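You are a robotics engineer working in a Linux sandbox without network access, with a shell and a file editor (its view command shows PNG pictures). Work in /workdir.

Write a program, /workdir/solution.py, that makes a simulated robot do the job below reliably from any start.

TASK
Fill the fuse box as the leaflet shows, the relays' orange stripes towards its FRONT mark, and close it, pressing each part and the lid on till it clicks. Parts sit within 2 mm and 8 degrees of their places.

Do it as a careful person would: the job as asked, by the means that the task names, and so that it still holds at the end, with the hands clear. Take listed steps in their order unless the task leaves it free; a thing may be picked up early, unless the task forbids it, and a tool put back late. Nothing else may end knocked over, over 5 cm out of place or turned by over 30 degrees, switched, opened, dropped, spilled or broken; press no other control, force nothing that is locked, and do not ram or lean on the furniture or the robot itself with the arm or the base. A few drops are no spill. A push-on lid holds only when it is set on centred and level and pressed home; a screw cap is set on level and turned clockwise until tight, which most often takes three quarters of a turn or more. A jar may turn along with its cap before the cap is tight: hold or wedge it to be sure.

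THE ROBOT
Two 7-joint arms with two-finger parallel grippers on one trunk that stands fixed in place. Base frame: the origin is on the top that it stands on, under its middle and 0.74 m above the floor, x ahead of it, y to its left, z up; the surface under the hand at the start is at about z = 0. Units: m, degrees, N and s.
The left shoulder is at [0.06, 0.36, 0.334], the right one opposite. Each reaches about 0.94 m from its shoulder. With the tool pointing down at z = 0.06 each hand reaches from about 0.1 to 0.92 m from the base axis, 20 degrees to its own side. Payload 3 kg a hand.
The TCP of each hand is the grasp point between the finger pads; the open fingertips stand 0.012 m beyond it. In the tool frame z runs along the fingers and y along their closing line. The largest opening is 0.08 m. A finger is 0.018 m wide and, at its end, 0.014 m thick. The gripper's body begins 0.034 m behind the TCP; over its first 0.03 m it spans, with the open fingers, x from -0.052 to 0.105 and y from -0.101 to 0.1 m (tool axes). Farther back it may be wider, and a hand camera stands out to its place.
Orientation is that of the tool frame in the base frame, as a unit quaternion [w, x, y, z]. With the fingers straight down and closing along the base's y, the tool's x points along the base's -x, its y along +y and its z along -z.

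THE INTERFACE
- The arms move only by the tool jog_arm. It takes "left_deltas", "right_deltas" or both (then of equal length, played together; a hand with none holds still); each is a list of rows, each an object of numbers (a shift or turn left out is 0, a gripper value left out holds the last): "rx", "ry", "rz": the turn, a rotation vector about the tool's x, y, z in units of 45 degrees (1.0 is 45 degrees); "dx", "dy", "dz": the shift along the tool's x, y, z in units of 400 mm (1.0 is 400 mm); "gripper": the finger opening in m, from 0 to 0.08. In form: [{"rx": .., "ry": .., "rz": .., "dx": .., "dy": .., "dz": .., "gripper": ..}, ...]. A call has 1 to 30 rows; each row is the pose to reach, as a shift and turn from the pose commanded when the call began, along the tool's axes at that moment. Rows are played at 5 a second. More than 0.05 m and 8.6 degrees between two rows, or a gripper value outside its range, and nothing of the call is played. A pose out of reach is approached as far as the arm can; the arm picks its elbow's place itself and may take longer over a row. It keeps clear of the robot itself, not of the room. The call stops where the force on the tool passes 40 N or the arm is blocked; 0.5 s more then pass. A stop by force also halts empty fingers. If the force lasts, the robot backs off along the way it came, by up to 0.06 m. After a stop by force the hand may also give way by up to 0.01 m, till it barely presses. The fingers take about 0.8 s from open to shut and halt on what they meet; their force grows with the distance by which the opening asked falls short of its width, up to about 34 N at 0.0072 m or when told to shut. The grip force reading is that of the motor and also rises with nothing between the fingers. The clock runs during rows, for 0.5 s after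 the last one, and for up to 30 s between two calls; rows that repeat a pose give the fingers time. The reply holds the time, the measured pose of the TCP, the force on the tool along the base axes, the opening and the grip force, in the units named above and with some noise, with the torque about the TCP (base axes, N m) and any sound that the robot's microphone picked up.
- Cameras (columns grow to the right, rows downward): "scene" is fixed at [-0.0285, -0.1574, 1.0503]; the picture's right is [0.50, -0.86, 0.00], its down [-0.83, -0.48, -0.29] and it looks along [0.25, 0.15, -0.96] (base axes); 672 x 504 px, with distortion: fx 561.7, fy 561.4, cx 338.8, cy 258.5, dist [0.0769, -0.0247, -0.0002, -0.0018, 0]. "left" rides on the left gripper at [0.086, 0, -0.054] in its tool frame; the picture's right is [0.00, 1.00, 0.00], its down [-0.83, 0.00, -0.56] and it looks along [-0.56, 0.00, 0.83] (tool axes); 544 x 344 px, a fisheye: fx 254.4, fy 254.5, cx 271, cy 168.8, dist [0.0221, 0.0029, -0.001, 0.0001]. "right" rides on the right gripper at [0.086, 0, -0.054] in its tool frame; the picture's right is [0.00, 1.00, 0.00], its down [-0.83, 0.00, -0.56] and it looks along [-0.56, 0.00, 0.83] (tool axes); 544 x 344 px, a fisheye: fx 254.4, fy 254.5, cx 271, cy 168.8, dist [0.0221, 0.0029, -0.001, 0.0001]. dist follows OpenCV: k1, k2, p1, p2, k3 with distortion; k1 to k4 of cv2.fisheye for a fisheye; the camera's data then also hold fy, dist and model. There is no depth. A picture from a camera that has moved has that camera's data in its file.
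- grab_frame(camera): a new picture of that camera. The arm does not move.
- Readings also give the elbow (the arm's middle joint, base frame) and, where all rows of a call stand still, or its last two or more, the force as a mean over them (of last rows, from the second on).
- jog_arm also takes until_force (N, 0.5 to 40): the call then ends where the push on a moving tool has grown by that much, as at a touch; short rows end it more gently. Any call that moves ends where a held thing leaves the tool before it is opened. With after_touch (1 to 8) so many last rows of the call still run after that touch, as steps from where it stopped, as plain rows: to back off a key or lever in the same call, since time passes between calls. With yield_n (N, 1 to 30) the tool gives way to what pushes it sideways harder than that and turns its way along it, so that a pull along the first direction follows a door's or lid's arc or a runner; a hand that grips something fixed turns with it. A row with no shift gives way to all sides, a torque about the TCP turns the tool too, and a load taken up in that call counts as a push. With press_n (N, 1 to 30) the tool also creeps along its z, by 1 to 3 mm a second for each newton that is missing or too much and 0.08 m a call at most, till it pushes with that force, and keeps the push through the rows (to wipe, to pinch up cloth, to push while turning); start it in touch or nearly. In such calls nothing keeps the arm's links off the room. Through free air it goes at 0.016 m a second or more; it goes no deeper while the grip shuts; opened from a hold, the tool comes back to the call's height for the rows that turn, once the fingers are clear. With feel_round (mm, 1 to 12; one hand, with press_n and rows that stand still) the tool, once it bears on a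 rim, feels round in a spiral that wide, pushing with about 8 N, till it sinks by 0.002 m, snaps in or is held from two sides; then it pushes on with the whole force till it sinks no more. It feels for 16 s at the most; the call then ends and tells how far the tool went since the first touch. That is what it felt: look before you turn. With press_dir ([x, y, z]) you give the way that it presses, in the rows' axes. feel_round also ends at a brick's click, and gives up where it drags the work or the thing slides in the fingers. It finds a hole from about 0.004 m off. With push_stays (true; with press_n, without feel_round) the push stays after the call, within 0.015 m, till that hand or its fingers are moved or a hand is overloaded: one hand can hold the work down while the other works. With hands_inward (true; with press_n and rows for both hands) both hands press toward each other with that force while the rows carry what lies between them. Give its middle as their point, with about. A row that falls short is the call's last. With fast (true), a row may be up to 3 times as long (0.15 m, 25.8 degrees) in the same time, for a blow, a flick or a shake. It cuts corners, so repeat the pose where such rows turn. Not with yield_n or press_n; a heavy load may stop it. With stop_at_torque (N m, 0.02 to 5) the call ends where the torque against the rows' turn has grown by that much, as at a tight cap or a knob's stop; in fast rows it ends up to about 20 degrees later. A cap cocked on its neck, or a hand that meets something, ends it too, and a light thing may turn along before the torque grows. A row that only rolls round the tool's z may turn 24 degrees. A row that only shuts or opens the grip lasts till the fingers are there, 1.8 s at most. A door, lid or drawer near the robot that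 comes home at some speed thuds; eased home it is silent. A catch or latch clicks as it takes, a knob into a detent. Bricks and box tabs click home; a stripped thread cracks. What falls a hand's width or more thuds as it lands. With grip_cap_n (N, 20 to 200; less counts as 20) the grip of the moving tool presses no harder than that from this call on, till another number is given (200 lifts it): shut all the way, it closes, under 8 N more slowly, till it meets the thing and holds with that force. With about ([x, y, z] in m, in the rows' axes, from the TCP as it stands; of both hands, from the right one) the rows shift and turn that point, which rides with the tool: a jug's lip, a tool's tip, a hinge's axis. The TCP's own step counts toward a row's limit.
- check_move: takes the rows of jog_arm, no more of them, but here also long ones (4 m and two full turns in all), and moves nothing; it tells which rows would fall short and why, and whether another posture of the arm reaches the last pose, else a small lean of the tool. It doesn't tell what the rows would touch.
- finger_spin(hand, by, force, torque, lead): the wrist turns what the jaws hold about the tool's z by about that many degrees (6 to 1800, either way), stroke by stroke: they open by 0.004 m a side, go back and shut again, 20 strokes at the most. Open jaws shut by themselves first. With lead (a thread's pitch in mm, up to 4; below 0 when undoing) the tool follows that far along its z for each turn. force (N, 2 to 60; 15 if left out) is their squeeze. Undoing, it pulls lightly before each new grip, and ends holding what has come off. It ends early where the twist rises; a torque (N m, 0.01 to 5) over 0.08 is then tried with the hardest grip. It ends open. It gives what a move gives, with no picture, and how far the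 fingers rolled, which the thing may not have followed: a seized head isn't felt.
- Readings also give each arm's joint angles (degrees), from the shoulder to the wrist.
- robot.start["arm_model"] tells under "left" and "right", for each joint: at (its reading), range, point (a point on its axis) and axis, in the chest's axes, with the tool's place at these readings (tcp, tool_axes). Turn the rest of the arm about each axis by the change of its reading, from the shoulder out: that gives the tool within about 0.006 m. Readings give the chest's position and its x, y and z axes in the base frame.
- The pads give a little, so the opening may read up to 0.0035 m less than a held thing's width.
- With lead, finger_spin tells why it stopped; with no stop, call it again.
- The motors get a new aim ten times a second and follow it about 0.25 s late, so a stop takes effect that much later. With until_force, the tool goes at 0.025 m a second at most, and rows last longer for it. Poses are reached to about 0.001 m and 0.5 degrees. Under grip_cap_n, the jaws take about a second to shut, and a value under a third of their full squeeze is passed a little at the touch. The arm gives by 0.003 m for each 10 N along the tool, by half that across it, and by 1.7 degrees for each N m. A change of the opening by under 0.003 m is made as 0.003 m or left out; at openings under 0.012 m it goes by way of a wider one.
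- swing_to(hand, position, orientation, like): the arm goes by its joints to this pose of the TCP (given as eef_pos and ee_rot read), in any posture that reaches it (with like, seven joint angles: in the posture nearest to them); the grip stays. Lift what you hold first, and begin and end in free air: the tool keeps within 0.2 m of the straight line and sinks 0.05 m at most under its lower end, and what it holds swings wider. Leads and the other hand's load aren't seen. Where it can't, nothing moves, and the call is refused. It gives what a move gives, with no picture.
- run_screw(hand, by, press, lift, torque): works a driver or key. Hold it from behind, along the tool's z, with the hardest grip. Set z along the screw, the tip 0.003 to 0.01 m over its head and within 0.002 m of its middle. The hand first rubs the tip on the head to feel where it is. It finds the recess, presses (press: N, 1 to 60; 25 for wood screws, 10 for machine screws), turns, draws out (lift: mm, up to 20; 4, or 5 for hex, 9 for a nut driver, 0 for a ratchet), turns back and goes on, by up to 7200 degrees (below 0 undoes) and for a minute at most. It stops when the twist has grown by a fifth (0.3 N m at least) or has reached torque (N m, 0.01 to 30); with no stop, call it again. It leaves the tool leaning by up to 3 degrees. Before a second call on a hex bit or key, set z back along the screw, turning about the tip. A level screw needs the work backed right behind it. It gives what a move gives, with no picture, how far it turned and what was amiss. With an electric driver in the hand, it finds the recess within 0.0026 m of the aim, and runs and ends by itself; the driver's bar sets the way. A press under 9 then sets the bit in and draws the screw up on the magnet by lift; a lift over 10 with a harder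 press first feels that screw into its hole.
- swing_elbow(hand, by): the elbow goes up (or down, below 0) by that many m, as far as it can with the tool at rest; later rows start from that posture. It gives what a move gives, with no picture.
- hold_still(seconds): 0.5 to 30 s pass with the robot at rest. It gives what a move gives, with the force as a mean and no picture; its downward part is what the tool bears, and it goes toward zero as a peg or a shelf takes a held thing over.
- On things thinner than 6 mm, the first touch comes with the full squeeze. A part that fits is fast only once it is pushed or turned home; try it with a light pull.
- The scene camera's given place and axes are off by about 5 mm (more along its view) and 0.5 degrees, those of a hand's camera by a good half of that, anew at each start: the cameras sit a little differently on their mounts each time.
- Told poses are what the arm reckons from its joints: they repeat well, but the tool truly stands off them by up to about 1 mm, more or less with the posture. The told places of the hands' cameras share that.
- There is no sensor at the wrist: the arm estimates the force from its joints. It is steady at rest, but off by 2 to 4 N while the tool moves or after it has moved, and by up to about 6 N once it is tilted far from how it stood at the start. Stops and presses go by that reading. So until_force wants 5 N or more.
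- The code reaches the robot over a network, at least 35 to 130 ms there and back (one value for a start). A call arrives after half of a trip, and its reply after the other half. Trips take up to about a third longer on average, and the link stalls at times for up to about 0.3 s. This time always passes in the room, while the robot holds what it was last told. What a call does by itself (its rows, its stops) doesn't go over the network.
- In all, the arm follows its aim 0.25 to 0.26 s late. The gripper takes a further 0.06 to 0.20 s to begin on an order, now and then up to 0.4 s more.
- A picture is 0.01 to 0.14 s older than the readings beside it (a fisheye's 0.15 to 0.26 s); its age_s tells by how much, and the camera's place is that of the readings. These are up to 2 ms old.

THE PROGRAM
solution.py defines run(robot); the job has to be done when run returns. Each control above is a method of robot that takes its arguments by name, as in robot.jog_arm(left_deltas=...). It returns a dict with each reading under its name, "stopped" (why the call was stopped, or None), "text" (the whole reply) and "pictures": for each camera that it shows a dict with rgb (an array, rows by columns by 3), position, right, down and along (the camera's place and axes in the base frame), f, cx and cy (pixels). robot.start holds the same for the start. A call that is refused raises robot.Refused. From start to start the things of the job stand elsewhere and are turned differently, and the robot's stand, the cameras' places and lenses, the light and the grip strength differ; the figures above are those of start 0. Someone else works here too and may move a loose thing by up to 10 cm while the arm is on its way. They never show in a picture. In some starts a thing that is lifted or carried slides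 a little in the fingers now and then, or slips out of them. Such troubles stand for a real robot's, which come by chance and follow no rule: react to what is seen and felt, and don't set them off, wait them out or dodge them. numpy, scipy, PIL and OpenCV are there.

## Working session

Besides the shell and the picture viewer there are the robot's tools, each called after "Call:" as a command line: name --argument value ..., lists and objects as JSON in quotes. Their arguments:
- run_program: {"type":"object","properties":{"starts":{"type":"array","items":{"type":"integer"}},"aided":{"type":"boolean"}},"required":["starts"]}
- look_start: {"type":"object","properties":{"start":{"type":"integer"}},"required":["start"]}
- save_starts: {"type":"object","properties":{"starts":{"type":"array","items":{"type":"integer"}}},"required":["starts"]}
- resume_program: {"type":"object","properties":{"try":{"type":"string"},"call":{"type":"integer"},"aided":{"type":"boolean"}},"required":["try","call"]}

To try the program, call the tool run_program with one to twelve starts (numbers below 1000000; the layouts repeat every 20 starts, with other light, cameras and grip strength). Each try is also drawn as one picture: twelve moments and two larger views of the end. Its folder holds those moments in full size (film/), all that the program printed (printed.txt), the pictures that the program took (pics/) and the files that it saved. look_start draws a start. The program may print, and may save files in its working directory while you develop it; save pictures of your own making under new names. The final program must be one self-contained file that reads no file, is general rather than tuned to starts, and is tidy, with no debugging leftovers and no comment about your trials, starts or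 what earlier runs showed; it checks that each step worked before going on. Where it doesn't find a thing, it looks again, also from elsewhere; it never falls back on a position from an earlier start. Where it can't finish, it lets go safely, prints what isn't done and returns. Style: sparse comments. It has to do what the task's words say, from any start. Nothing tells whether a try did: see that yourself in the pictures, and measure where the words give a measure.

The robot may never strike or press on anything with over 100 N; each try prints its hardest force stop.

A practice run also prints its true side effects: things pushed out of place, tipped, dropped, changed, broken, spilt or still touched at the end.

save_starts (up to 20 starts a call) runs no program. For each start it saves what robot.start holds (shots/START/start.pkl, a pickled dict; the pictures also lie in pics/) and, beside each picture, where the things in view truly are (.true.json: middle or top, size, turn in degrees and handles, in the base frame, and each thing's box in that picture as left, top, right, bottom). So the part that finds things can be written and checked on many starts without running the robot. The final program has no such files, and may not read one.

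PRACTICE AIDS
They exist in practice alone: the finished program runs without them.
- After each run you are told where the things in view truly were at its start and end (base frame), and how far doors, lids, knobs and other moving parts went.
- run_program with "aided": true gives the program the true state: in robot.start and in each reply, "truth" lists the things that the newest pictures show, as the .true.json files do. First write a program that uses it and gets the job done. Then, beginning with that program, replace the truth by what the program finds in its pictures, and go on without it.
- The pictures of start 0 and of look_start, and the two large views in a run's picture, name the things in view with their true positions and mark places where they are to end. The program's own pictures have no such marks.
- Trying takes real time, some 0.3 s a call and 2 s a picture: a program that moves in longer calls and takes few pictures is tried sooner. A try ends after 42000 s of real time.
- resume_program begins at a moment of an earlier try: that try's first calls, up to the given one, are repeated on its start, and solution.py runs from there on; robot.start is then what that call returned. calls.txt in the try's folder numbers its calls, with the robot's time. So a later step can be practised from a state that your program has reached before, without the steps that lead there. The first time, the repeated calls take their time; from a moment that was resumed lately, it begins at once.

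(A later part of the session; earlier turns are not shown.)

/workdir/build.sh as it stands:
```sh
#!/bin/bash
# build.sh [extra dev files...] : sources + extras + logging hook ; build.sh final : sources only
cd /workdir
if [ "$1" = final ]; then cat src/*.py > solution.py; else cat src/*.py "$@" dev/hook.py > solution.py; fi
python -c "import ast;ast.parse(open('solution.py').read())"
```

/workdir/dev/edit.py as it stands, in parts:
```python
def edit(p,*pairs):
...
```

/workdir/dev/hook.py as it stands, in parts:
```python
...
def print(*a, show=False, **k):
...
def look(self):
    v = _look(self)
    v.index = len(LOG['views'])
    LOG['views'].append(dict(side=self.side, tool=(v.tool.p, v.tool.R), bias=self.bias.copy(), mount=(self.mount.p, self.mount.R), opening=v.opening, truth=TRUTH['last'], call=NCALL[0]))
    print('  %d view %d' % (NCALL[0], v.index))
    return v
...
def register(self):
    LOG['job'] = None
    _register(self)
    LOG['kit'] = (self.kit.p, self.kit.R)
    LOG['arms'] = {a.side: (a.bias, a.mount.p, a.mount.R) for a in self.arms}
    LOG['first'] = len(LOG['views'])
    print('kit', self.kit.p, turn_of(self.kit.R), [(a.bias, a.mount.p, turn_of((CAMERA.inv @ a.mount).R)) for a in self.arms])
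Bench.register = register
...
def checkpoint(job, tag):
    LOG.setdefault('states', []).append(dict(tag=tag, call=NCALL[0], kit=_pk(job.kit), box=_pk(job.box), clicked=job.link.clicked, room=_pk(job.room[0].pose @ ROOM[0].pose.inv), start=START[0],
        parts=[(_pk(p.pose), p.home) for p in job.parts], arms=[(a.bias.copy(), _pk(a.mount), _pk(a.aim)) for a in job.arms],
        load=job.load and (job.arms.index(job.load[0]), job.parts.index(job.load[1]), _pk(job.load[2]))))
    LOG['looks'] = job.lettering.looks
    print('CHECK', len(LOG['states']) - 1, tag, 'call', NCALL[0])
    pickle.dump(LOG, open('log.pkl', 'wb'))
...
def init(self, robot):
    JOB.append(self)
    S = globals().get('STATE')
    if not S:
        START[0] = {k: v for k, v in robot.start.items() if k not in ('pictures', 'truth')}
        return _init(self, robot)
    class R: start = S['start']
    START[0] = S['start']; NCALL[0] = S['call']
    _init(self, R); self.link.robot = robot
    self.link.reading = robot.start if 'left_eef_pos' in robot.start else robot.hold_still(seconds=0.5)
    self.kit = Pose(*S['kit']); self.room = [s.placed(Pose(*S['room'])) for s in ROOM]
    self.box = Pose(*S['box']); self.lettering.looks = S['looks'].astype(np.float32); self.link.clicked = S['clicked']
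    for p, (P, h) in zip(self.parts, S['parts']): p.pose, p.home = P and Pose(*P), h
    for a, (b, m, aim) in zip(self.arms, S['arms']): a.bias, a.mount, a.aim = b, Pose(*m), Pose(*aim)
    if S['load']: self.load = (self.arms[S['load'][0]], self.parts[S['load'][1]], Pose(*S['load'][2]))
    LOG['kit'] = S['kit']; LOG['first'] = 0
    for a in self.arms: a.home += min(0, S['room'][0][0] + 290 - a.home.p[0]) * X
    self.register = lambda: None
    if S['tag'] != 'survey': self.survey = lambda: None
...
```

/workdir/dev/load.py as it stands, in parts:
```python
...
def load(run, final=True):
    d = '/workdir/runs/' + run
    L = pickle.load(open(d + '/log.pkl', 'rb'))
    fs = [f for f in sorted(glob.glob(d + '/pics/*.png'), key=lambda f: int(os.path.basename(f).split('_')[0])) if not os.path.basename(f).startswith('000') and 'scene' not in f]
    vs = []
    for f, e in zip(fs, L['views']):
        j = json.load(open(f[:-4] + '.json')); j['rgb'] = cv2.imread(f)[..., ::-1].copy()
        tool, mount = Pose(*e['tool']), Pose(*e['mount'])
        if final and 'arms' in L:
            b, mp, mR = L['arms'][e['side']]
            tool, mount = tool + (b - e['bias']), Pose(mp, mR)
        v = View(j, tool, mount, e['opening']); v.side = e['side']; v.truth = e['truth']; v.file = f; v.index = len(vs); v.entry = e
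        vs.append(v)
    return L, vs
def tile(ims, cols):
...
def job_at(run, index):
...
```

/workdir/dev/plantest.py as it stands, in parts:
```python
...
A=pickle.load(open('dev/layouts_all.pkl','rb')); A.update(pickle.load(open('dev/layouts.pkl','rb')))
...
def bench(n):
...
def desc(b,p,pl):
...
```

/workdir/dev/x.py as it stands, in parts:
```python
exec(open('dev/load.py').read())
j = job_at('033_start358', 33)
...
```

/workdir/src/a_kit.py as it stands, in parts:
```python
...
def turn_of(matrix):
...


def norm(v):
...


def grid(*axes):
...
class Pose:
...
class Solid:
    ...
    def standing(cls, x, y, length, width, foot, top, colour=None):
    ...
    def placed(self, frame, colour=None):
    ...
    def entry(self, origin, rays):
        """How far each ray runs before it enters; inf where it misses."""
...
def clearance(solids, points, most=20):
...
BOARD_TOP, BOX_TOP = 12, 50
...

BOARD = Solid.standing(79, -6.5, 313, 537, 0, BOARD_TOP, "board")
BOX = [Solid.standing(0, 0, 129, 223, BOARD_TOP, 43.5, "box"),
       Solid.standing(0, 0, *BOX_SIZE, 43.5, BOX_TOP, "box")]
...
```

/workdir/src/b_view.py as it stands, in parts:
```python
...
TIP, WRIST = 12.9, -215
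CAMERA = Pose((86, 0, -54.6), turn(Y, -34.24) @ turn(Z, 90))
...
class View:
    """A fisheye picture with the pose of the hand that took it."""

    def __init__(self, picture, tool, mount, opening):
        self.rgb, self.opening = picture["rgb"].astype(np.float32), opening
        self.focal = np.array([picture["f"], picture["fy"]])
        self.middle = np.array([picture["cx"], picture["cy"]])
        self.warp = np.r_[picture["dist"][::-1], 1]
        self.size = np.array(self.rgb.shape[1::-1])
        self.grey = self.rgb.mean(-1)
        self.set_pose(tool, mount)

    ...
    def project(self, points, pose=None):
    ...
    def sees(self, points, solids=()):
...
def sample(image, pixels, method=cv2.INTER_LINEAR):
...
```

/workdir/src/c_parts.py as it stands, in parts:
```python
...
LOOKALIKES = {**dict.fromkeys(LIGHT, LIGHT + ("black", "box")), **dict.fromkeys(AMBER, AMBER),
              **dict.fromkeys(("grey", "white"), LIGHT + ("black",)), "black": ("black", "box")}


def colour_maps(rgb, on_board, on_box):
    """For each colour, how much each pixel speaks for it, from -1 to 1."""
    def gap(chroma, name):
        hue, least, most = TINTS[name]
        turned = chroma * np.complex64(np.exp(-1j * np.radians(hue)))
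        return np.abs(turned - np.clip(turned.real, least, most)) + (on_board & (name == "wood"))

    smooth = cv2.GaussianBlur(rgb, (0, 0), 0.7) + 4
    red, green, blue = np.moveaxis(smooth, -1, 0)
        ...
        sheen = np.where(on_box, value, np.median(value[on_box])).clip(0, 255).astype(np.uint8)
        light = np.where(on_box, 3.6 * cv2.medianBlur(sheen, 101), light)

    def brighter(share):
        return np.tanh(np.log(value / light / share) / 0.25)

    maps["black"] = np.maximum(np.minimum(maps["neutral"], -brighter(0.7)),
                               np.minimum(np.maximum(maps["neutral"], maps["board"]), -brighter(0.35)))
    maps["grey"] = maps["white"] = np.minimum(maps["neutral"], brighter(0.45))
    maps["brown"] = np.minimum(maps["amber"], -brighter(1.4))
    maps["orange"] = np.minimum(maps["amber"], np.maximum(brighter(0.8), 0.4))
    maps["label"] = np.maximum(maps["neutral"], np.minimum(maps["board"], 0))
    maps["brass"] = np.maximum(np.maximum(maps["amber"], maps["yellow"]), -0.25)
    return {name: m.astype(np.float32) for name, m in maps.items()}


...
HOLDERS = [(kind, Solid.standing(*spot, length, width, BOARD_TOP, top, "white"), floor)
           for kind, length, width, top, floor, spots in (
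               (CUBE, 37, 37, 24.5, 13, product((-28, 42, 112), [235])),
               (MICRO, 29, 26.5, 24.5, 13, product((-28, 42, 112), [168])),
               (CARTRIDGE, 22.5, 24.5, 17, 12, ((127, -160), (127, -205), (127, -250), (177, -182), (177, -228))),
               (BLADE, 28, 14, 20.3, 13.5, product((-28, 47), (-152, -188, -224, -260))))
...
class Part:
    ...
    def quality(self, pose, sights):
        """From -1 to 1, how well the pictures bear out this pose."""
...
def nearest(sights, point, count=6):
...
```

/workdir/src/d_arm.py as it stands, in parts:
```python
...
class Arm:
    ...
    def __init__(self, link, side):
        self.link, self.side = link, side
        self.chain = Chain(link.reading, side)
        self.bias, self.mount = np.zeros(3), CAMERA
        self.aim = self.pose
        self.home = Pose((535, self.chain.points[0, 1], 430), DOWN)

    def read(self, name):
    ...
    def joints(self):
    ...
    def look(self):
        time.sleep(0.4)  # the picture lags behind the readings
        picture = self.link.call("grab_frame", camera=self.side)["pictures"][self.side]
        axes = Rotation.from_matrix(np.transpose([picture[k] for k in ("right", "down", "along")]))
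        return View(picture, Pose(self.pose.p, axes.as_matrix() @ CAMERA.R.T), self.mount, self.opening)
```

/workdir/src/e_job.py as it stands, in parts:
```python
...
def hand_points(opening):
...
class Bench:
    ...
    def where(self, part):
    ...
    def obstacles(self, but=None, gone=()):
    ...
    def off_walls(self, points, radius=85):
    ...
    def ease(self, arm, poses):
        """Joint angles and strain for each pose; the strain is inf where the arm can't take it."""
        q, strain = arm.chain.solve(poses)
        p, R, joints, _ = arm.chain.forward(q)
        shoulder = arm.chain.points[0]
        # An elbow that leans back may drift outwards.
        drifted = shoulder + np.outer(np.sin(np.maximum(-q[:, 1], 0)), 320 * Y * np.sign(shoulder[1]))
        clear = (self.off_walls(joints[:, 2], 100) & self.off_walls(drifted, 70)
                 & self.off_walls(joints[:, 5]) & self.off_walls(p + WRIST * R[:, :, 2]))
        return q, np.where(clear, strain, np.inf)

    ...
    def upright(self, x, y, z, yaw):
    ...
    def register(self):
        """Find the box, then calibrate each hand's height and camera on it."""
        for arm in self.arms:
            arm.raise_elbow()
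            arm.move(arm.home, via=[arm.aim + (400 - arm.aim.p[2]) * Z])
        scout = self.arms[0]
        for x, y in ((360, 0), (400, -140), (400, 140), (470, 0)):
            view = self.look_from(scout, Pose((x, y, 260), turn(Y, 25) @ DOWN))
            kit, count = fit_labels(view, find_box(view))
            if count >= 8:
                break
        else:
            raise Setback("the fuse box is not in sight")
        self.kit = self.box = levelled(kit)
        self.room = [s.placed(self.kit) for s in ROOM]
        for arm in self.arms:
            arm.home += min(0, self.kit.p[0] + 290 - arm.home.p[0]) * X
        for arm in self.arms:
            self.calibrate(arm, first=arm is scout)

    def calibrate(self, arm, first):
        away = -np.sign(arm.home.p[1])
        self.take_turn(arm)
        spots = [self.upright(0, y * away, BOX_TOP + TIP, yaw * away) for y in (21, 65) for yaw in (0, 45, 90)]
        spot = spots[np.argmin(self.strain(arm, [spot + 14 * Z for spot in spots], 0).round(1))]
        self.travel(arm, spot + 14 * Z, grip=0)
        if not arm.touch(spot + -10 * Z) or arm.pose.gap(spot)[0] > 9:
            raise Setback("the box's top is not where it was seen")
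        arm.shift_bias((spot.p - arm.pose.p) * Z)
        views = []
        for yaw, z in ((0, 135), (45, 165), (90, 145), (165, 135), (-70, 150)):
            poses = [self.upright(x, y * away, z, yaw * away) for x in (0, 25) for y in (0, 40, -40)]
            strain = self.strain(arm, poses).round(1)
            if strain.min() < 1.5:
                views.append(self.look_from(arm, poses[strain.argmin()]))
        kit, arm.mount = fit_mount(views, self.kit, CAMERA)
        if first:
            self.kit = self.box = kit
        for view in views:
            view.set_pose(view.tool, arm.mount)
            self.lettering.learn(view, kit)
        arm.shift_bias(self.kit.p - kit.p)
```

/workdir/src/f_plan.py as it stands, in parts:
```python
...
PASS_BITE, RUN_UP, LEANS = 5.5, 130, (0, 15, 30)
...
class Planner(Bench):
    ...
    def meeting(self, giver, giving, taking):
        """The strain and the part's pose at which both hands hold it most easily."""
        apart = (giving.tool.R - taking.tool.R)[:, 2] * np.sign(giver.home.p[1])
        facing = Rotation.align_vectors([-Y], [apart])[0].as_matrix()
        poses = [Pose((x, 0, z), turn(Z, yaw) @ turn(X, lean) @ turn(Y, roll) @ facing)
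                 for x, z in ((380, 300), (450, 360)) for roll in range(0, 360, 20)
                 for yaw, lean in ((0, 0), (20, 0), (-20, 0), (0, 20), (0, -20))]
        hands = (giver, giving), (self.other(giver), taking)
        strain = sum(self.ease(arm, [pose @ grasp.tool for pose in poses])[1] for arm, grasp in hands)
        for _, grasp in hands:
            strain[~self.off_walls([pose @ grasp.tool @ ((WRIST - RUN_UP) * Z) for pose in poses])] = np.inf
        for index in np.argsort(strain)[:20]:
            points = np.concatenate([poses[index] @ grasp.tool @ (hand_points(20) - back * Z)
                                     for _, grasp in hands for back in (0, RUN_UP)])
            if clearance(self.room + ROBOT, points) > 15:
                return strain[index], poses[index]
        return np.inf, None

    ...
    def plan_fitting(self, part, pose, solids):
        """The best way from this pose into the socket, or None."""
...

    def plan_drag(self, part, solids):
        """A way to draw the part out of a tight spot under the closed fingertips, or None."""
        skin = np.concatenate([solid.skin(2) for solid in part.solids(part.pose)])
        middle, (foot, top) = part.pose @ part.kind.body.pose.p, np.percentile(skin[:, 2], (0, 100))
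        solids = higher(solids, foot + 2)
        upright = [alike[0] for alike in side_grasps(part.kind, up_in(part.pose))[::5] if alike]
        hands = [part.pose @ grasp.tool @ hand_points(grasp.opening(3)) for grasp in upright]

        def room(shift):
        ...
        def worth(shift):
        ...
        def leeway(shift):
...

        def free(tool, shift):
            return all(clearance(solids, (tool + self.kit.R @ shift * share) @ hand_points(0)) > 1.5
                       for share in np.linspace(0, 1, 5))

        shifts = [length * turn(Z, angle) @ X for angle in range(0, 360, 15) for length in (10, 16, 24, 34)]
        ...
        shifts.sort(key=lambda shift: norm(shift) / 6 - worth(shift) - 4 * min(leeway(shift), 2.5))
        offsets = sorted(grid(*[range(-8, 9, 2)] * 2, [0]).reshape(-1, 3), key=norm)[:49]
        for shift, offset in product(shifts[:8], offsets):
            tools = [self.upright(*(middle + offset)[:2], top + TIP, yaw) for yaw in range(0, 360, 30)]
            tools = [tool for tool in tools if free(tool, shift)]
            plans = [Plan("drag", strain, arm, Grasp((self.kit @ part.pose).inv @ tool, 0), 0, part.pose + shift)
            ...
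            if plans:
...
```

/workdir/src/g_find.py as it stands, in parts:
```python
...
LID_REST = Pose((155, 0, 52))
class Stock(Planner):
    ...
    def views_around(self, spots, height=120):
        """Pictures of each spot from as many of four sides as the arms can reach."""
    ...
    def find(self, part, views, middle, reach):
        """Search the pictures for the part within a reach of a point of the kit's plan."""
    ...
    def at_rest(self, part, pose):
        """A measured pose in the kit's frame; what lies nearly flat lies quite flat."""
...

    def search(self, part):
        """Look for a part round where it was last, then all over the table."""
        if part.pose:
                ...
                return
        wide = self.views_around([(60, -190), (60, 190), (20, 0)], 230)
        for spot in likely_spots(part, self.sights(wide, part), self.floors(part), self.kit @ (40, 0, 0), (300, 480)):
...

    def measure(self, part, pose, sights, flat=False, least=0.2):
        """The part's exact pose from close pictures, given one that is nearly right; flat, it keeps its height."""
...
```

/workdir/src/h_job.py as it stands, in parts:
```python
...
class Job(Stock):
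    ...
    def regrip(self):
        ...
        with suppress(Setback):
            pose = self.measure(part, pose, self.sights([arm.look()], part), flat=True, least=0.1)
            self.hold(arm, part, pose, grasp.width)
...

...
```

```bash
cd /workdir && cat > dev/e1.py <<'E'
exec(open('dev/edit.py').read())
edit('src/a_kit.py', ('Solid.standing(79, -6.5, 313, 537, 0, BOARD_TOP, "board")', 'Solid.standing(71, 0, 297, 547, 0, BOARD_TOP, "board")'))
edit('src/b_view.py',
 ('def __init__(self, picture, tool, mount, opening):\n        self.rgb, self.opening = picture["rgb"].astype(np.float32), opening',
  'def __init__(self, picture, tool, mount, opening, gains):\n        self.rgb, self.opening = np.float32(picture["rgb"] * gains), opening'))
edit('src/c_parts.py',
 ('''"black": ("black", "box")}

''', '''"black": ("black", "box")}


def white_balance(views, kit):
    """The gains that take out a camera's colour cast, judged by the board on both sides of the box."""
    board = kit @ grid(range(-70, 215, 6), np.r_[-265:-125:6, 125:265:6], [BOARD_TOP]).reshape(-1, 3)
    box = [solid.placed(kit) for solid in BOX]
    seen = np.concatenate([sample(view.rgb, view.project(board[None]))[0, view.sees(board, box)] for view in views]) + 4
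    return (0.29, 0.39, 0.32) / np.median(seen / seen.sum(1, keepdims=True), 0)

'''),
 ('brighter(0.45))', 'brighter(0.4))'))
edit('src/d_arm.py',
 ('self.bias, self.mount = np.zeros(3), CAMERA', 'self.bias, self.mount, self.gains = np.zeros(3), CAMERA, 1'),
 ('self.mount, self.opening)', 'self.mount, self.opening, self.gains)'))
edit('src/e_job.py',
 ('320 * Y * np.sign(shoulder[1]))', '225 * Y * np.sign(shoulder[1]))'),
 ('self.off_walls(joints[:, 2], 100) & self.off_walls(drifted, 70)', 'self.off_walls(joints[:, 2], 120) & self.off_walls(drifted, 120)'),
 ('arm.home += min(0, self.kit.p[0] + 290 - arm.home.p[0]) * X', 'arm.home += (self.kit.p[0] + 315 - arm.home.p[0]) * X'),
 ('''        if first:
''', '''        arm.gains = white_balance(views, kit)
        if first:
'''))
edit('src/f_plan.py',
 ('for x, z in ((380, 300), (450, 360)) for roll', 'for x, z in ((380, 300), (450, 360), (self.kit.p[0] + 270, 340)) for roll'),
 (('        strain = sum(self.ease(arm, [pose @ grasp.tool for pose in poses])[1]', '        for index in np.argsort(strain)[:20]:'),
 '''        strain = sum(share * self.ease(arm, [pose @ grasp.tool @ Pose(-back * Z) for pose in poses])[1]
                     for arm, grasp in hands for back, share in ((0, 1), (RUN_UP, 0.2)))
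'''))
edit('dev/hook.py',
 ("a.home += min(0, S['room'][0][0] + 290 - a.home.p[0]) * X", "a.home += (S['room'][0][0] + 315 - a.home.p[0]) * X"),
 ("clicked=job.link.clicked,", "gains=[a.gains for a in job.arms], clicked=job.link.clicked,"),
 ("    if S['load']: self.load", "    for a, g in zip(self.arms, S.get('gains', (1, 1))): a.gains = g\n    if S['load']: self.load"),
 ("opening=v.opening, truth", "gains=self.gains, opening=v.opening, truth"),
 ("(a.bias, a.mount.p, turn_of(", "(a.gains, a.bias, a.mount.p, turn_of("))
edit('dev/load.py',
 ("a.home += min(0, S['room'][0][0] + 290 - a.home.p[0]) * X", "a.home += (S['room'][0][0] + 315 - a.home.p[0]) * X"),
 ("View(j, tool, mount, e['opening']);", "View(j, tool, mount, e['opening'], e.get('gains', 1));"),
 ("    return L, vs", """    if 'gains' not in L['views'][0] and L.get('first'):
        for side in ('left', 'right'):
            g = white_balance([v for v in vs[1:L['first']] if v.side == side], Pose(*L['kit']))
            for v in vs:
                if v.side == side: v.rgb = np.float32(v.rgb * g)
    return L, vs"""))
E
cat dev/edit.py; python dev/e1.py && sed -n '/def meeting/,/return np.inf, None/p' src/f_plan.py; grep -n "View(" src/*.py dev/*.py | head
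```

```text
def edit(p,*pairs):
    p='/workdir/'+p; s=open(p).read()
    for a,b in pairs:
        if isinstance(a,tuple):
            i=s.index(a[0]); k=s.index(a[1],i) if a[1] else len(s); s=s[:i]+b+s[k:]
        else:
            assert s.count(a)==1,(p,a,s.count(a)); s=s.replace(a,b)
    open(p,'w').write(s)
    def meeting(self, giver, giving, taking):
        """The strain and the part's pose at which both hands hold it most easily."""
        apart = (giving.tool.R - taking.tool.R)[:, 2] * np.sign(giver.home.p[1])
        facing = Rotation.align_vectors([-Y], [apart])[0].as_matrix()
        poses = [Pose((x, 0, z), turn(Z, yaw) @ turn(X, lean) @ turn(Y, roll) @ facing)
                 for x, z in ((380, 300), (450, 360), (self.kit.p[0] + 270, 340)) for roll in range(0, 360, 20)
                 for yaw, lean in ((0, 0), (20, 0), (-20, 0), (0, 20), (0, -20))]
        hands = (giver, giving), (self.other(giver), taking)
        strain = sum(share * self.ease(arm, [pose @ grasp.tool @ Pose(-back * Z) for pose in poses])[1]
                     for arm, grasp in hands for back, share in ((0, 1), (RUN_UP, 0.2)))
        for index in np.argsort(strain)[:20]:
            points = np.concatenate([poses[index] @ grasp.tool @ (hand_points(20) - back * Z)
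                                     for _, grasp in hands for back in (0, RUN_UP)])
            if clearance(self.room + ROBOT, points) > 15:
                return strain[index], poses[index]
        return np.inf, None
src/d_arm.py:216:        return View(picture, Pose(self.pose.p, axes.as_matrix() @ CAMERA.R.T), self.mount, self.opening, self.gains)
dev/e1.py:46: ("View(j, tool, mount, e['opening']);", "View(j, tool, mount, e['opening'], e.get('gains', 1));"),
dev/load.py:16:        v = View(j, tool, mount, e['opening'], e.get('gains', 1)); v.side = e['side']; v.truth = e['truth']; v.file = f; v.index = len(vs); v.entry = e
```

```bash
cd /workdir && cat > dev/margins.py <<'E'
exec(open('dev/load.py').read())
for run in sys.argv[1:]:
    L, vs = load(run)
    if len(L.get('states',[]))<2 or not L.get('first'): continue
    j = job_at(run, 0); j.lid.pose = LID_REST
    S=L['states'][1]; views=[v for v in vs[L['first']:] if v.entry['call']<=S['call']]
    sights=j.sights(views,None)
    rows=[]
    for kind, holder, floor in HOLDERS:
        pose = Pose((*holder.pose.p[:2], floor + kind.height)); near = nearest(sights, j.kit @ pose.p)
        true=[p.colour for p,(P,h) in zip(j.parts,S['parts']) if P and norm(P[0]-pose.p)<1]
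        q={p.colour:p.quality(j.kit@pose,near) for p in j.parts if p.kind is kind}
        t=true[0] if true else None
        o=max((v,c) for c,v in q.items() if c!=t)
        rows.append((kind.name[:2],t,q.get(t),o))
    lo=sorted([r for r in rows if r[1]],key=lambda r:r[2])[:2]; hi=sorted(rows,key=lambda r:-r[3][0])[:3]
    em=[r for r in rows if not r[1]]
    print(run[-3:],'low',' '.join('%s-%s %.2f'%r[:3] for r in lo),'| wrong',' '.join('%s-%s(%.2f) as %s %.2f'%(r[0],r[1],r[2] or 0,r[3][1],r[3][0]) for r in hi),'| empty',' '.join('%s %.2f'%r[3][::-1] for r in em),flush=True)
E
(python dev/margins.py 033_start370 033_start358 033_start327 032_start329 032_start336 031_start320 > /tmp/a &  python dev/margins.py 031_start348 030_start303 027_start335 025_start317 024_start205 031_start362 > /tmp/b; wait); cat /tmp/a /tmp/b
```

```text
370 low bl-green 0.28 bl-brown 0.30 | wrong bl-orange(0.79) as brown 0.29 bl-brown(0.30) as orange 0.07 cu-black(0.61) as grey -0.42 | empty pink -0.89
358 low bl-brown 0.26 bl-green 0.37 | wrong bl-brown(0.26) as orange 0.07 cu-black(0.60) as grey -0.43 cu-black(0.59) as grey -0.56 | empty yellow -0.89 brown -0.87
327 low ca-red 0.41 bl-brown 0.45 | wrong bl-orange(0.81) as brown 0.32 bl-brown(0.45) as orange 0.23 cu-grey(0.46) as black -0.45 | empty pink -0.91 pink -0.94
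329 low ca-red 0.32 bl-brown 0.33 | wrong bl-brown(0.33) as orange 0.18 cu-black(0.62) as grey -0.54 cu-black(0.62) as grey -0.58 | empty brown -0.91
336 low bl-brown 0.33 mi-white 0.49 | wrong bl-orange(0.80) as brown 0.35 bl-brown(0.33) as orange 0.08 cu-black(0.69) as grey -0.49 | empty white -0.94 orange -0.91 red -0.91 green -0.78
320 low bl-green 0.14 bl-brown 0.32 | wrong bl-brown(0.32) as orange 0.15 bl-orange(0.79) as brown -0.09 cu-black(0.64) as grey -0.52 | empty red -0.88 pink -0.94 blue -0.92
348 low bl-blue -0.08 cu-grey 0.24 | wrong bl-orange(0.76) as brown 0.26 bl-brown(0.34) as orange 0.10 cu-black(0.59) as grey -0.57 | empty blue -0.87
303 low bl-brown 0.26 mi-white 0.35 | wrong bl-orange(0.80) as brown 0.05 bl-brown(0.26) as orange -0.00 cu-black(0.56) as grey -0.51 | empty white -0.93 blue -0.88 yellow -0.78
335 low ca-red 0.37 bl-green 0.39 | wrong bl-orange(0.82) as brown -0.24 cu-black(0.66) as grey -0.46 cu-black(0.68) as grey -0.50 | empty grey -0.81 brown -0.89 blue -0.89
317 low ca-red 0.31 bl-brown 0.32 | wrong bl-brown(0.32) as orange 0.19 cu-black(0.57) as grey -0.37 cu-None(0.00) as black -0.45 | empty black -0.45 pink -0.93 blue -0.91
205 low bl-green 0.21 bl-brown 0.25 | wrong bl-brown(0.25) as orange 0.12 bl-orange(0.76) as brown -0.10 cu-black(0.63) as grey -0.53 | empty 
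362 low bl-brown 0.09 cu-grey 0.31 | wrong bl-brown(0.09) as orange -0.09 bl-orange(0.79) as brown -0.11 cu-black(0.59) as grey -0.55 | empty pink -0.92 red -0.90
```

```bash
cd /workdir && cat dev/plantest.py; cat > dev/x.py <<'E'
exec(open('dev/load.py').read())
L, vs = load('033_start370')
j = job_at('033_start370', 3)
part = j.parts[1]
j.measure(part, j.where(part), j.sights(vs[25:27],part), flat=True)
j.measure(part, j.where(part), j.sights(vs[28:32],part))
part=j.parts[7]; t=time.time()
p=j.plan_fitting(part,part.pose,j.obstacles(but=part)); print(p and (p.action,p.arm.side,p.cost,p.meeting.p),time.time()-t)
E
python dev/x.py
```

```text
exec(open('/workdir/dev/load.py').read())
A=pickle.load(open('dev/layouts_all.pkl','rb')); A.update(pickle.load(open('dev/layouts.pkl','rb')))
class R:
    Refused=Exception
def bench(n):
    r=[k for k in A if int(k.split('start')[1])%20==n][0]
    robot=R(); robot.start=pickle.load(open('shots/%d/start.pkl'%n,'rb'))
    b=Job(robot); kit,ps=A[r]; b.kit=b.box=Pose(*kit); b.room=[s.placed(b.kit) for s in ROOM]
    for p,P in zip(b.parts,ps):
        p.pose=Pose(*P)
        if p.pose.R[2,2]<0.9:
            p.pose=laid_flat(p.kind,p.pose,[BOARD])
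    b.parts[-1].pose=Pose((155,0,52))
    return b
def desc(b,p,pl):
    if not pl: return 'NONE'
    t=b.kit@p.pose@pl.grasp.tool
    s='%s %.1f %s op%d/%d gc%.2f yaw%d tilt%d tip%.1f'%(pl.action,pl.cost,pl.arm.side[0],pl.grasp.opening(pl.gap),pl.grasp.width,pl.grasp.cost,np.degrees(np.arctan2(-t.R[1,0],-t.R[0,0])),np.degrees(np.arccos(-t.R[2,2]-1e-9)),(t@np.array([[9,0,TIP],[-9,0,TIP]]))[:,2].min())
    if pl.action in('aside','drag'): s+=' %s'%(((pl.goal@p.kind.body.pose.p)-(pl.action=='drag')*(p.pose@p.kind.body.pose.p)).round())
    if pl.taking: s+=' w%d'%pl.taking.width
    return s
if __name__=='__main__':
  for n in map(int,sys.argv[1:]):
    b=bench(n); out=[]; T=[time.time()]
    def advance(p,pl):
        if pl.action!='fit' or pl.cost>2.5: print(n,p.name[:12],desc(b,p,pl),'%.0fs'%(time.time()-T[0]))
        else: out.append('%s%.1f'%(pl.arm.side[0],pl.cost))
        p.pose=pl.goal or p.place; p.home=pl.action in('fit','pass'); T[0]=time.time()
    b.advance=advance
    for step in (b.make_room,b.fit):
        for p in b.parts:
            try:
                for _ in range(4):
                    if step(p): break
                else: print(n,p.name,'LOOPS')
            except Setback as e: print(n,'FAIL',e); p.pose=p.place; p.home=True
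    print(n,' '.join(out))
measure grey cube relay flat q0.43 rough [-0.7 -0.7  0. ] [-0.  -0.  -0.8] fine [-0.8  1.1  0. ] [-0.   0.  -0.1]
measure grey cube relay  q0.54 rough [-0.5  0.  -1.1] [-0.1  0.9 -1. ] fine [-0.6  0.8 -0.4] [-1.6  1.2 -0.2]
('pass', 'left', np.float64(2.125835793418284), array([450.,   0., 360.])) 8.712949514389038
```

```bash
cd /workdir && cat > dev/e1.py <<'E'
exec(open('dev/edit.py').read())
edit('src/g_find.py',
 (('    def search(self, part):', '        wide = self.views_around('),
 '''    def confirm(self, part, pose, views, least):
        with suppress(Setback):
            part.pose = self.at_rest(part, self.measure(part, pose, self.sights(views, part), least=least))
            return True

    def search(self, part):
        """Look for a part round where it was last, then all over the table."""
        if part.pose:
            pose, last = self.kit @ part.pose, (part.pose @ part.kind.body.pose.p)[:2]
            views = self.views_around([last])
            if (self.confirm(part, pose, views, 0.45) or self.find(part, views, last, (110, 110))
                    or self.confirm(part, pose, views, 0.15)):
                return
'''),
 ('flat=False, least=0.2)', 'flat=False, least=0.1)'))
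edit('src/h_job.py', (', flat=True, least=0.1)', ', flat=True)'))
edit('dev/plantest.py', ("class R:\n", """_S=pickle.load(open('runs/033_start370/log.pkl','rb'))['states'][1]; A['x_start370']=(_S['kit'],[P for P,h in _S['parts']])
class R:
"""))
E
python dev/e1.py && ./build.sh && (python dev/plantest.py 18 10 2 7 > /tmp/a & python dev/plantest.py 16 9 19 0 > /tmp/b; wait); cat /tmp/a /tmp/b
```

```text
18 yellow blade drag 0.0 l op12/0 gc0.00 yaw-90 tilt0 tip17.0 [23. -6.  0.] 43s
18 yellow blade drag 0.0 l op12/0 gc0.00 yaw-90 tilt0 tip17.0 [ -0. -34.   0.] 16s
18 yellow blade aside 5.7 l op24/19 gc0.84 yaw-74 tilt0 tip12.8 [175. 235.  14.] 15s
18 orange blade pass 2.3 l op13/5 gc0.62 yaw-59 tilt0 tip7.0 w5 11s
18 yellow blade pass 3.6 l op27/19 gc1.27 yaw45 tilt0 tip12.8 w5 1s
18 r0.9 r0.9 r0.9 r0.9 r0.9 r0.9 r1.0 r1.0 r1.0 l1.0 l1.0 r1.0 r1.0 l1.2 r1.0 l1.0 l1.0 r0.8
10 pink cartrid pass 2.1 l op22/14 gc0.56 yaw-159 tilt0 tip19.0 w12 5s
10 r0.9 r0.9 r0.9 r0.9 r0.9 r0.9 r1.0 r1.0 l1.0 l1.0 r1.0 r1.0 r1.1 r1.0 l1.2 r1.0 l1.0 l1.0 r0.8
2 red blade fu drag 0.0 l op12/0 gc0.00 yaw-149 tilt0 tip17.0 [ 21. -12.   0.] 26s
2 black cube r aside 2.2 r op36/28 gc0.55 yaw-179 tilt15 tip26.5 [175. 235.  36.] 38s
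2 pink cartrid pass 2.1 l op22/14 gc0.56 yaw-93 tilt0 tip19.0 w12 5s
2 red blade fu fit 2.6 l op13/5 gc0.98 yaw0 tilt30 tip25.5 1s
2 orange blade fit 3.2 r op27/19 gc1.33 yaw90 tilt30 tip25.5 1s
2 red blade fu aside 5.4 l op27/19 gc0.72 yaw133 tilt0 tip12.8 [175. 160.  15.] 11s
2 red blade fu pass 3.7 l op27/19 gc1.27 yaw43 tilt0 tip12.8 w5 1s
2 r0.9 r0.9 r0.9 r0.9 r0.9 r1.0 r1.0 r1.0 l1.0 l1.0 r2.3 l1.4 l1.0 l1.0 l1.0 r0.8
7 green cartri pass 2.1 l op22/14 gc0.56 yaw-161 tilt0 tip19.0 w12 2s
7 pink cartrid pass 2.1 l op22/14 gc0.56 yaw-122 tilt0 tip19.0 w12 5s
7 r0.9 r0.9 r0.9 r0.9 r0.9 r0.9 l1.0 l1.0 l1.0 r1.1 r1.2 l1.2 l1.0 l1.0 l1.0 l1.0 l1.0 l0.8
16 green blade  drag 0.0 l op12/0 gc0.00 yaw-89 tilt0 tip17.0 [9. 5. 0.] 61s
16 green blade  drag 0.0 l op12/0 gc0.00 yaw-89 tilt0 tip17.0 [ 29. -17.   0.] 18s
16 FAIL no way to take the blue blade fuse
16 blue micro r aside 3.4 l op44/36 gc0.75 yaw-100 tilt0 tip15.5 [175. 160.  19.] 34s
16 blue micro r pass 1.7 l op30/22 gc0.36 yaw-130 tilt0 tip15.5 w22 2s
16 red blade fu pass 3.6 l op27/19 gc1.27 yaw-178 tilt0 tip12.8 w5 1s
16 green blade  aside 5.3 l op27/19 gc0.72 yaw133 tilt0 tip12.8 [175. 160.  14.] 12s
16 green blade  pass 3.6 r op27/19 gc1.27 yaw43 tilt0 tip12.8 w5 1s
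16 r0.9 r0.9 r0.9 r0.9 r0.9 r1.0 r1.0 l1.0 l1.0 l1.0 r1.1 r1.2 l1.2 l1.0 l1.0 l0.8
9 orange blade pass 2.7 l op27/19 gc0.85 yaw-93 tilt0 tip7.0 w5 10s
9 r0.9 r0.9 r0.9 r0.9 r1.0 l1.0 r1.0 l1.0 l1.0 l1.0 l1.0 l1.7 l1.2 l1.0 l1.0 l1.0 l1.0 l1.0 r0.8
19 blue blade f drag 0.0 l op12/0 gc0.00 yaw149 tilt0 tip17.0 [14. -8.  0.] 19s
19 red blade fu aside 5.3 l op27/19 gc0.72 yaw124 tilt0 tip0.8 [200. 235.  14.] 7s
19 red blade fu pass 3.6 r op27/19 gc1.27 yaw4 tilt0 tip12.8 w5 1s
19 blue blade f aside 5.3 l op27/19 gc0.73 yaw-31 tilt0 tip12.8 [200. 235.  14.] 7s
19 blue blade f pass 3.6 r op27/19 gc1.27 yaw-1 tilt0 tip12.8 w5 1s
19 r0.9 l0.9 r1.1 l0.9 l1.1 l0.9 l1.0 l1.0 l1.0 l1.0 l1.0 l1.0 l1.0 l1.0 l1.0 l1.0 l1.0 l0.8
0 blue blade f drag 0.0 l op12/0 gc0.00 yaw0 tilt0 tip17.0 [15.  4.  0.] 65s
0 green cartri aside 3.1 l op22/14 gc0.50 yaw-71 tilt0 tip19.0 [175. 160.  18.] 40s
0 green cartri pass 1.9 l op22/14 gc0.43 yaw-131 tilt0 tip15.5 w12 2s
0 red cartridg pass 2.2 r op22/14 gc0.56 yaw-153 tilt0 tip19.0 w12 3s
0 blue blade f pass 4.4 l op27/19 gc1.27 yaw-46 tilt0 tip12.8 w5 1s
0 r0.9 r0.9 r0.9 r0.9 r1.0 l1.0 l1.0 l1.0 l1.0 l1.5 l1.2 l1.1 l1.0 l1.0 l1.0 l1.0 r0.8
```

```bash
cd /workdir && grep -E "^PLAN|^find|SETBACK" runs/032_start336/log.txt | grep -v "fit [lr]" | cut -c1-170; cat > dev/x.py <<'E'
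exec(open('dev/plantest.py').read().split("if __name__")[0])
b=bench(16)
for p in b.parts[11:19]: print(p.name,p.pose.p,p.pose.R[:,2],p.pose.R[:,0])
E
python dev/x.py
```

```text
find blue micro relay 12 [5266] (array([ 81.75, 197.46,  19.5 ]), array([-0.98,  0.19,  0.  ]), array([0.19, 0.98, 0.  ]))
find red blade fuse 12 [2368] (array([ -10.83, -261.93,   14.5 ]), array([-1.  , -0.02,  0.  ]), array([-0.02,  1.  ,  0.  ]))
find green blade fuse 12 [2069] (array([  55.66, -138.08,   14.5 ]), array([ 0.69, -0.72, -0.  ]), array([0.72, 0.69, 0.  ]))
find blue blade fuse 12 [2557] (array([ -10.96, -199.36,   14.5 ]), array([0.29, 0.96, 0.  ]), array([-0.96,  0.29, -0.  ]))
PLAN green blade fuse drag left 0.0
PLAN green blade fuse drag left 0.0
PLAN blue blade fuse drag left 0.0
PLAN blue micro relay aside left 3.4
PLAN blue micro relay pass left 1.7
SETBACK the right hand was stopped on its way
PLAN red blade fuse pass left 3.6
PLAN green blade fuse aside left 5.3
PLAN green blade fuse pass right 3.6
PLAN blue blade fuse aside left 5.7
SETBACK the fingers met something beside the blue blade fuse
PLAN blue blade fuse aside left 5.9
PLAN blue blade fuse pass right 3.6
red blade fuse [  47.  -188.    32.5] [0. 0. 1.] [1. 0. 0.]
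blue blade fuse [  47.  -224.    32.5] [0. 0. 1.] [1. 0. 0.]
orange blade fuse [  47.  -260.    32.5] [0. 0. 1.] [1. 0. 0.]
yellow blade fuse [ -28.  -152.    32.5] [0. 0. 1.] [1. 0. 0.]
red blade fuse [ -11.36 -262.13   14.5 ] [-1.   -0.02  0.  ] [-0.02  1.   -0.  ]
green blade fuse [  55.04 -138.63   14.5 ] [ 0.68 -0.73  0.  ] [-0.73 -0.68  0.  ]
brown blade fuse [ -28.  -188.    32.5] [0. 0. 1.] [1. 0. 0.]
blue blade fuse [ -11.35 -199.47   14.5 ] [ 0.28  0.96 -0.  ] [ 0.96 -0.28  0.  ]
```

```bash
cd /workdir && cat > dev/x.py <<'E'
exec(open('dev/plantest.py').read().split("if __name__")[0])
src=open('src/f_plan.py').read(); src=src[src.index('    def plan_drag'):].replace("        offsets = sorted","        print(room(0),worth(0),[(s[:2].round(),round(worth(s),1),round(leeway(s),1)) for s in shifts[:10]])\n        offsets = sorted")
import textwrap; exec(textwrap.dedent(src)); Job.plan_drag=plan_drag
b=bench(16); p=b.parts[18]
b.parts[16].pose+= np.array([38,-12,0])
for k in range(2):
    t=time.time(); pl=b.plan_drag(p,b.obstacles(but=p)); print(desc(b,p,pl),time.time()-t)
    p.pose=Pose(np.array([ -10.96, -199.36,   14.5 ]),p.pose.R)
E
python dev/x.py
```

```text
-0.7867838615603091 -4.572498147274603 [(array([23.,  6.]), np.float64(17.1), np.float64(0.3)), (array([24.,  0.]), np.float64(18.3), np.float64(-0.1)), (array([21., 12.]), np.float64(15.7), np.float64(-0.7)), (array([15.,  4.]), np.float64(7.3), np.float64(0.3)), (array([16.,  0.]), np.float64(7.0), np.float64(-0.1)), (array([29., 17.]), np.float64(10.7), np.float64(-0.7)), (array([10.,  3.]), np.float64(-0.9), np.float64(0.3)), (array([33.,  9.]), np.float64(2.0), np.float64(0.3)), (array([14.,  8.]), np.float64(3.1), np.float64(-0.7)), (array([34.,  0.]), np.float64(2.6), np.float64(-0.1))]
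NONE 32.969759941101074
-0.4012253933467491 -4.186939679061043 [(array([23.,  6.]), np.float64(16.7), np.float64(0.4)), (array([24.,  0.]), np.float64(17.9), np.float64(-0.0)), (array([15.,  4.]), np.float64(8.1), np.float64(0.4)), (array([16.,  0.]), np.float64(7.4), np.float64(-0.0)), (array([10.,  3.]), np.float64(-0.6), np.float64(0.4)), (array([33.,  9.]), np.float64(1.3), np.float64(0.4)), (array([34.,  0.]), np.float64(2.0), np.float64(-0.0)), (array([10.,  0.]), np.float64(-2.1), np.float64(-0.0))]
drag 0.0 l op12/0 gc0.00 yaw-29 tilt0 tip17.0 [23.  6.  0.] 7.6714088916778564
```

```bash
cd /workdir && cat > dev/e1.py <<'E'
exec(open('dev/edit.py').read())
edit('src/f_plan.py',
 ('''        def free(tool, shift):
            return all(clearance(solids, (tool + self.kit.R @ shift * share) @ hand_points(0)) > 1.5''',
  '''        def free(tool, shift, margin):
            return all(clearance(solids, (tool + self.kit.R @ shift * share) @ hand_points(0), 3) > margin'''),
 ('''        for shift, offset in product(shifts[:8], offsets):
            tools = [self.upright(*(middle + offset)[:2], top + TIP, yaw) for yaw in range(0, 360, 30)]
            tools = [tool for tool in tools if free(tool, shift)]''',
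  '''        for margin, shift, offset in product((1.5, 0.7), shifts[:8], offsets):
            tools = [self.upright(*(middle + offset)[:2], top + TIP, yaw) for yaw in range(0, 360, 15)]
            tools = [tool for tool in tools if free(tool, shift, margin)]'''))
E
python dev/e1.py && ./build.sh && python dev/x.py | cut -c1-100 | grep -v array
```

```text
drag 0.0 l op12/0 gc0.00 yaw-89 tilt0 tip17.0 [23.  6.  0.] 54.852272033691406
drag 0.0 l op12/0 gc0.00 yaw-29 tilt0 tip17.0 [23.  6.  0.] 9.114059925079346
```

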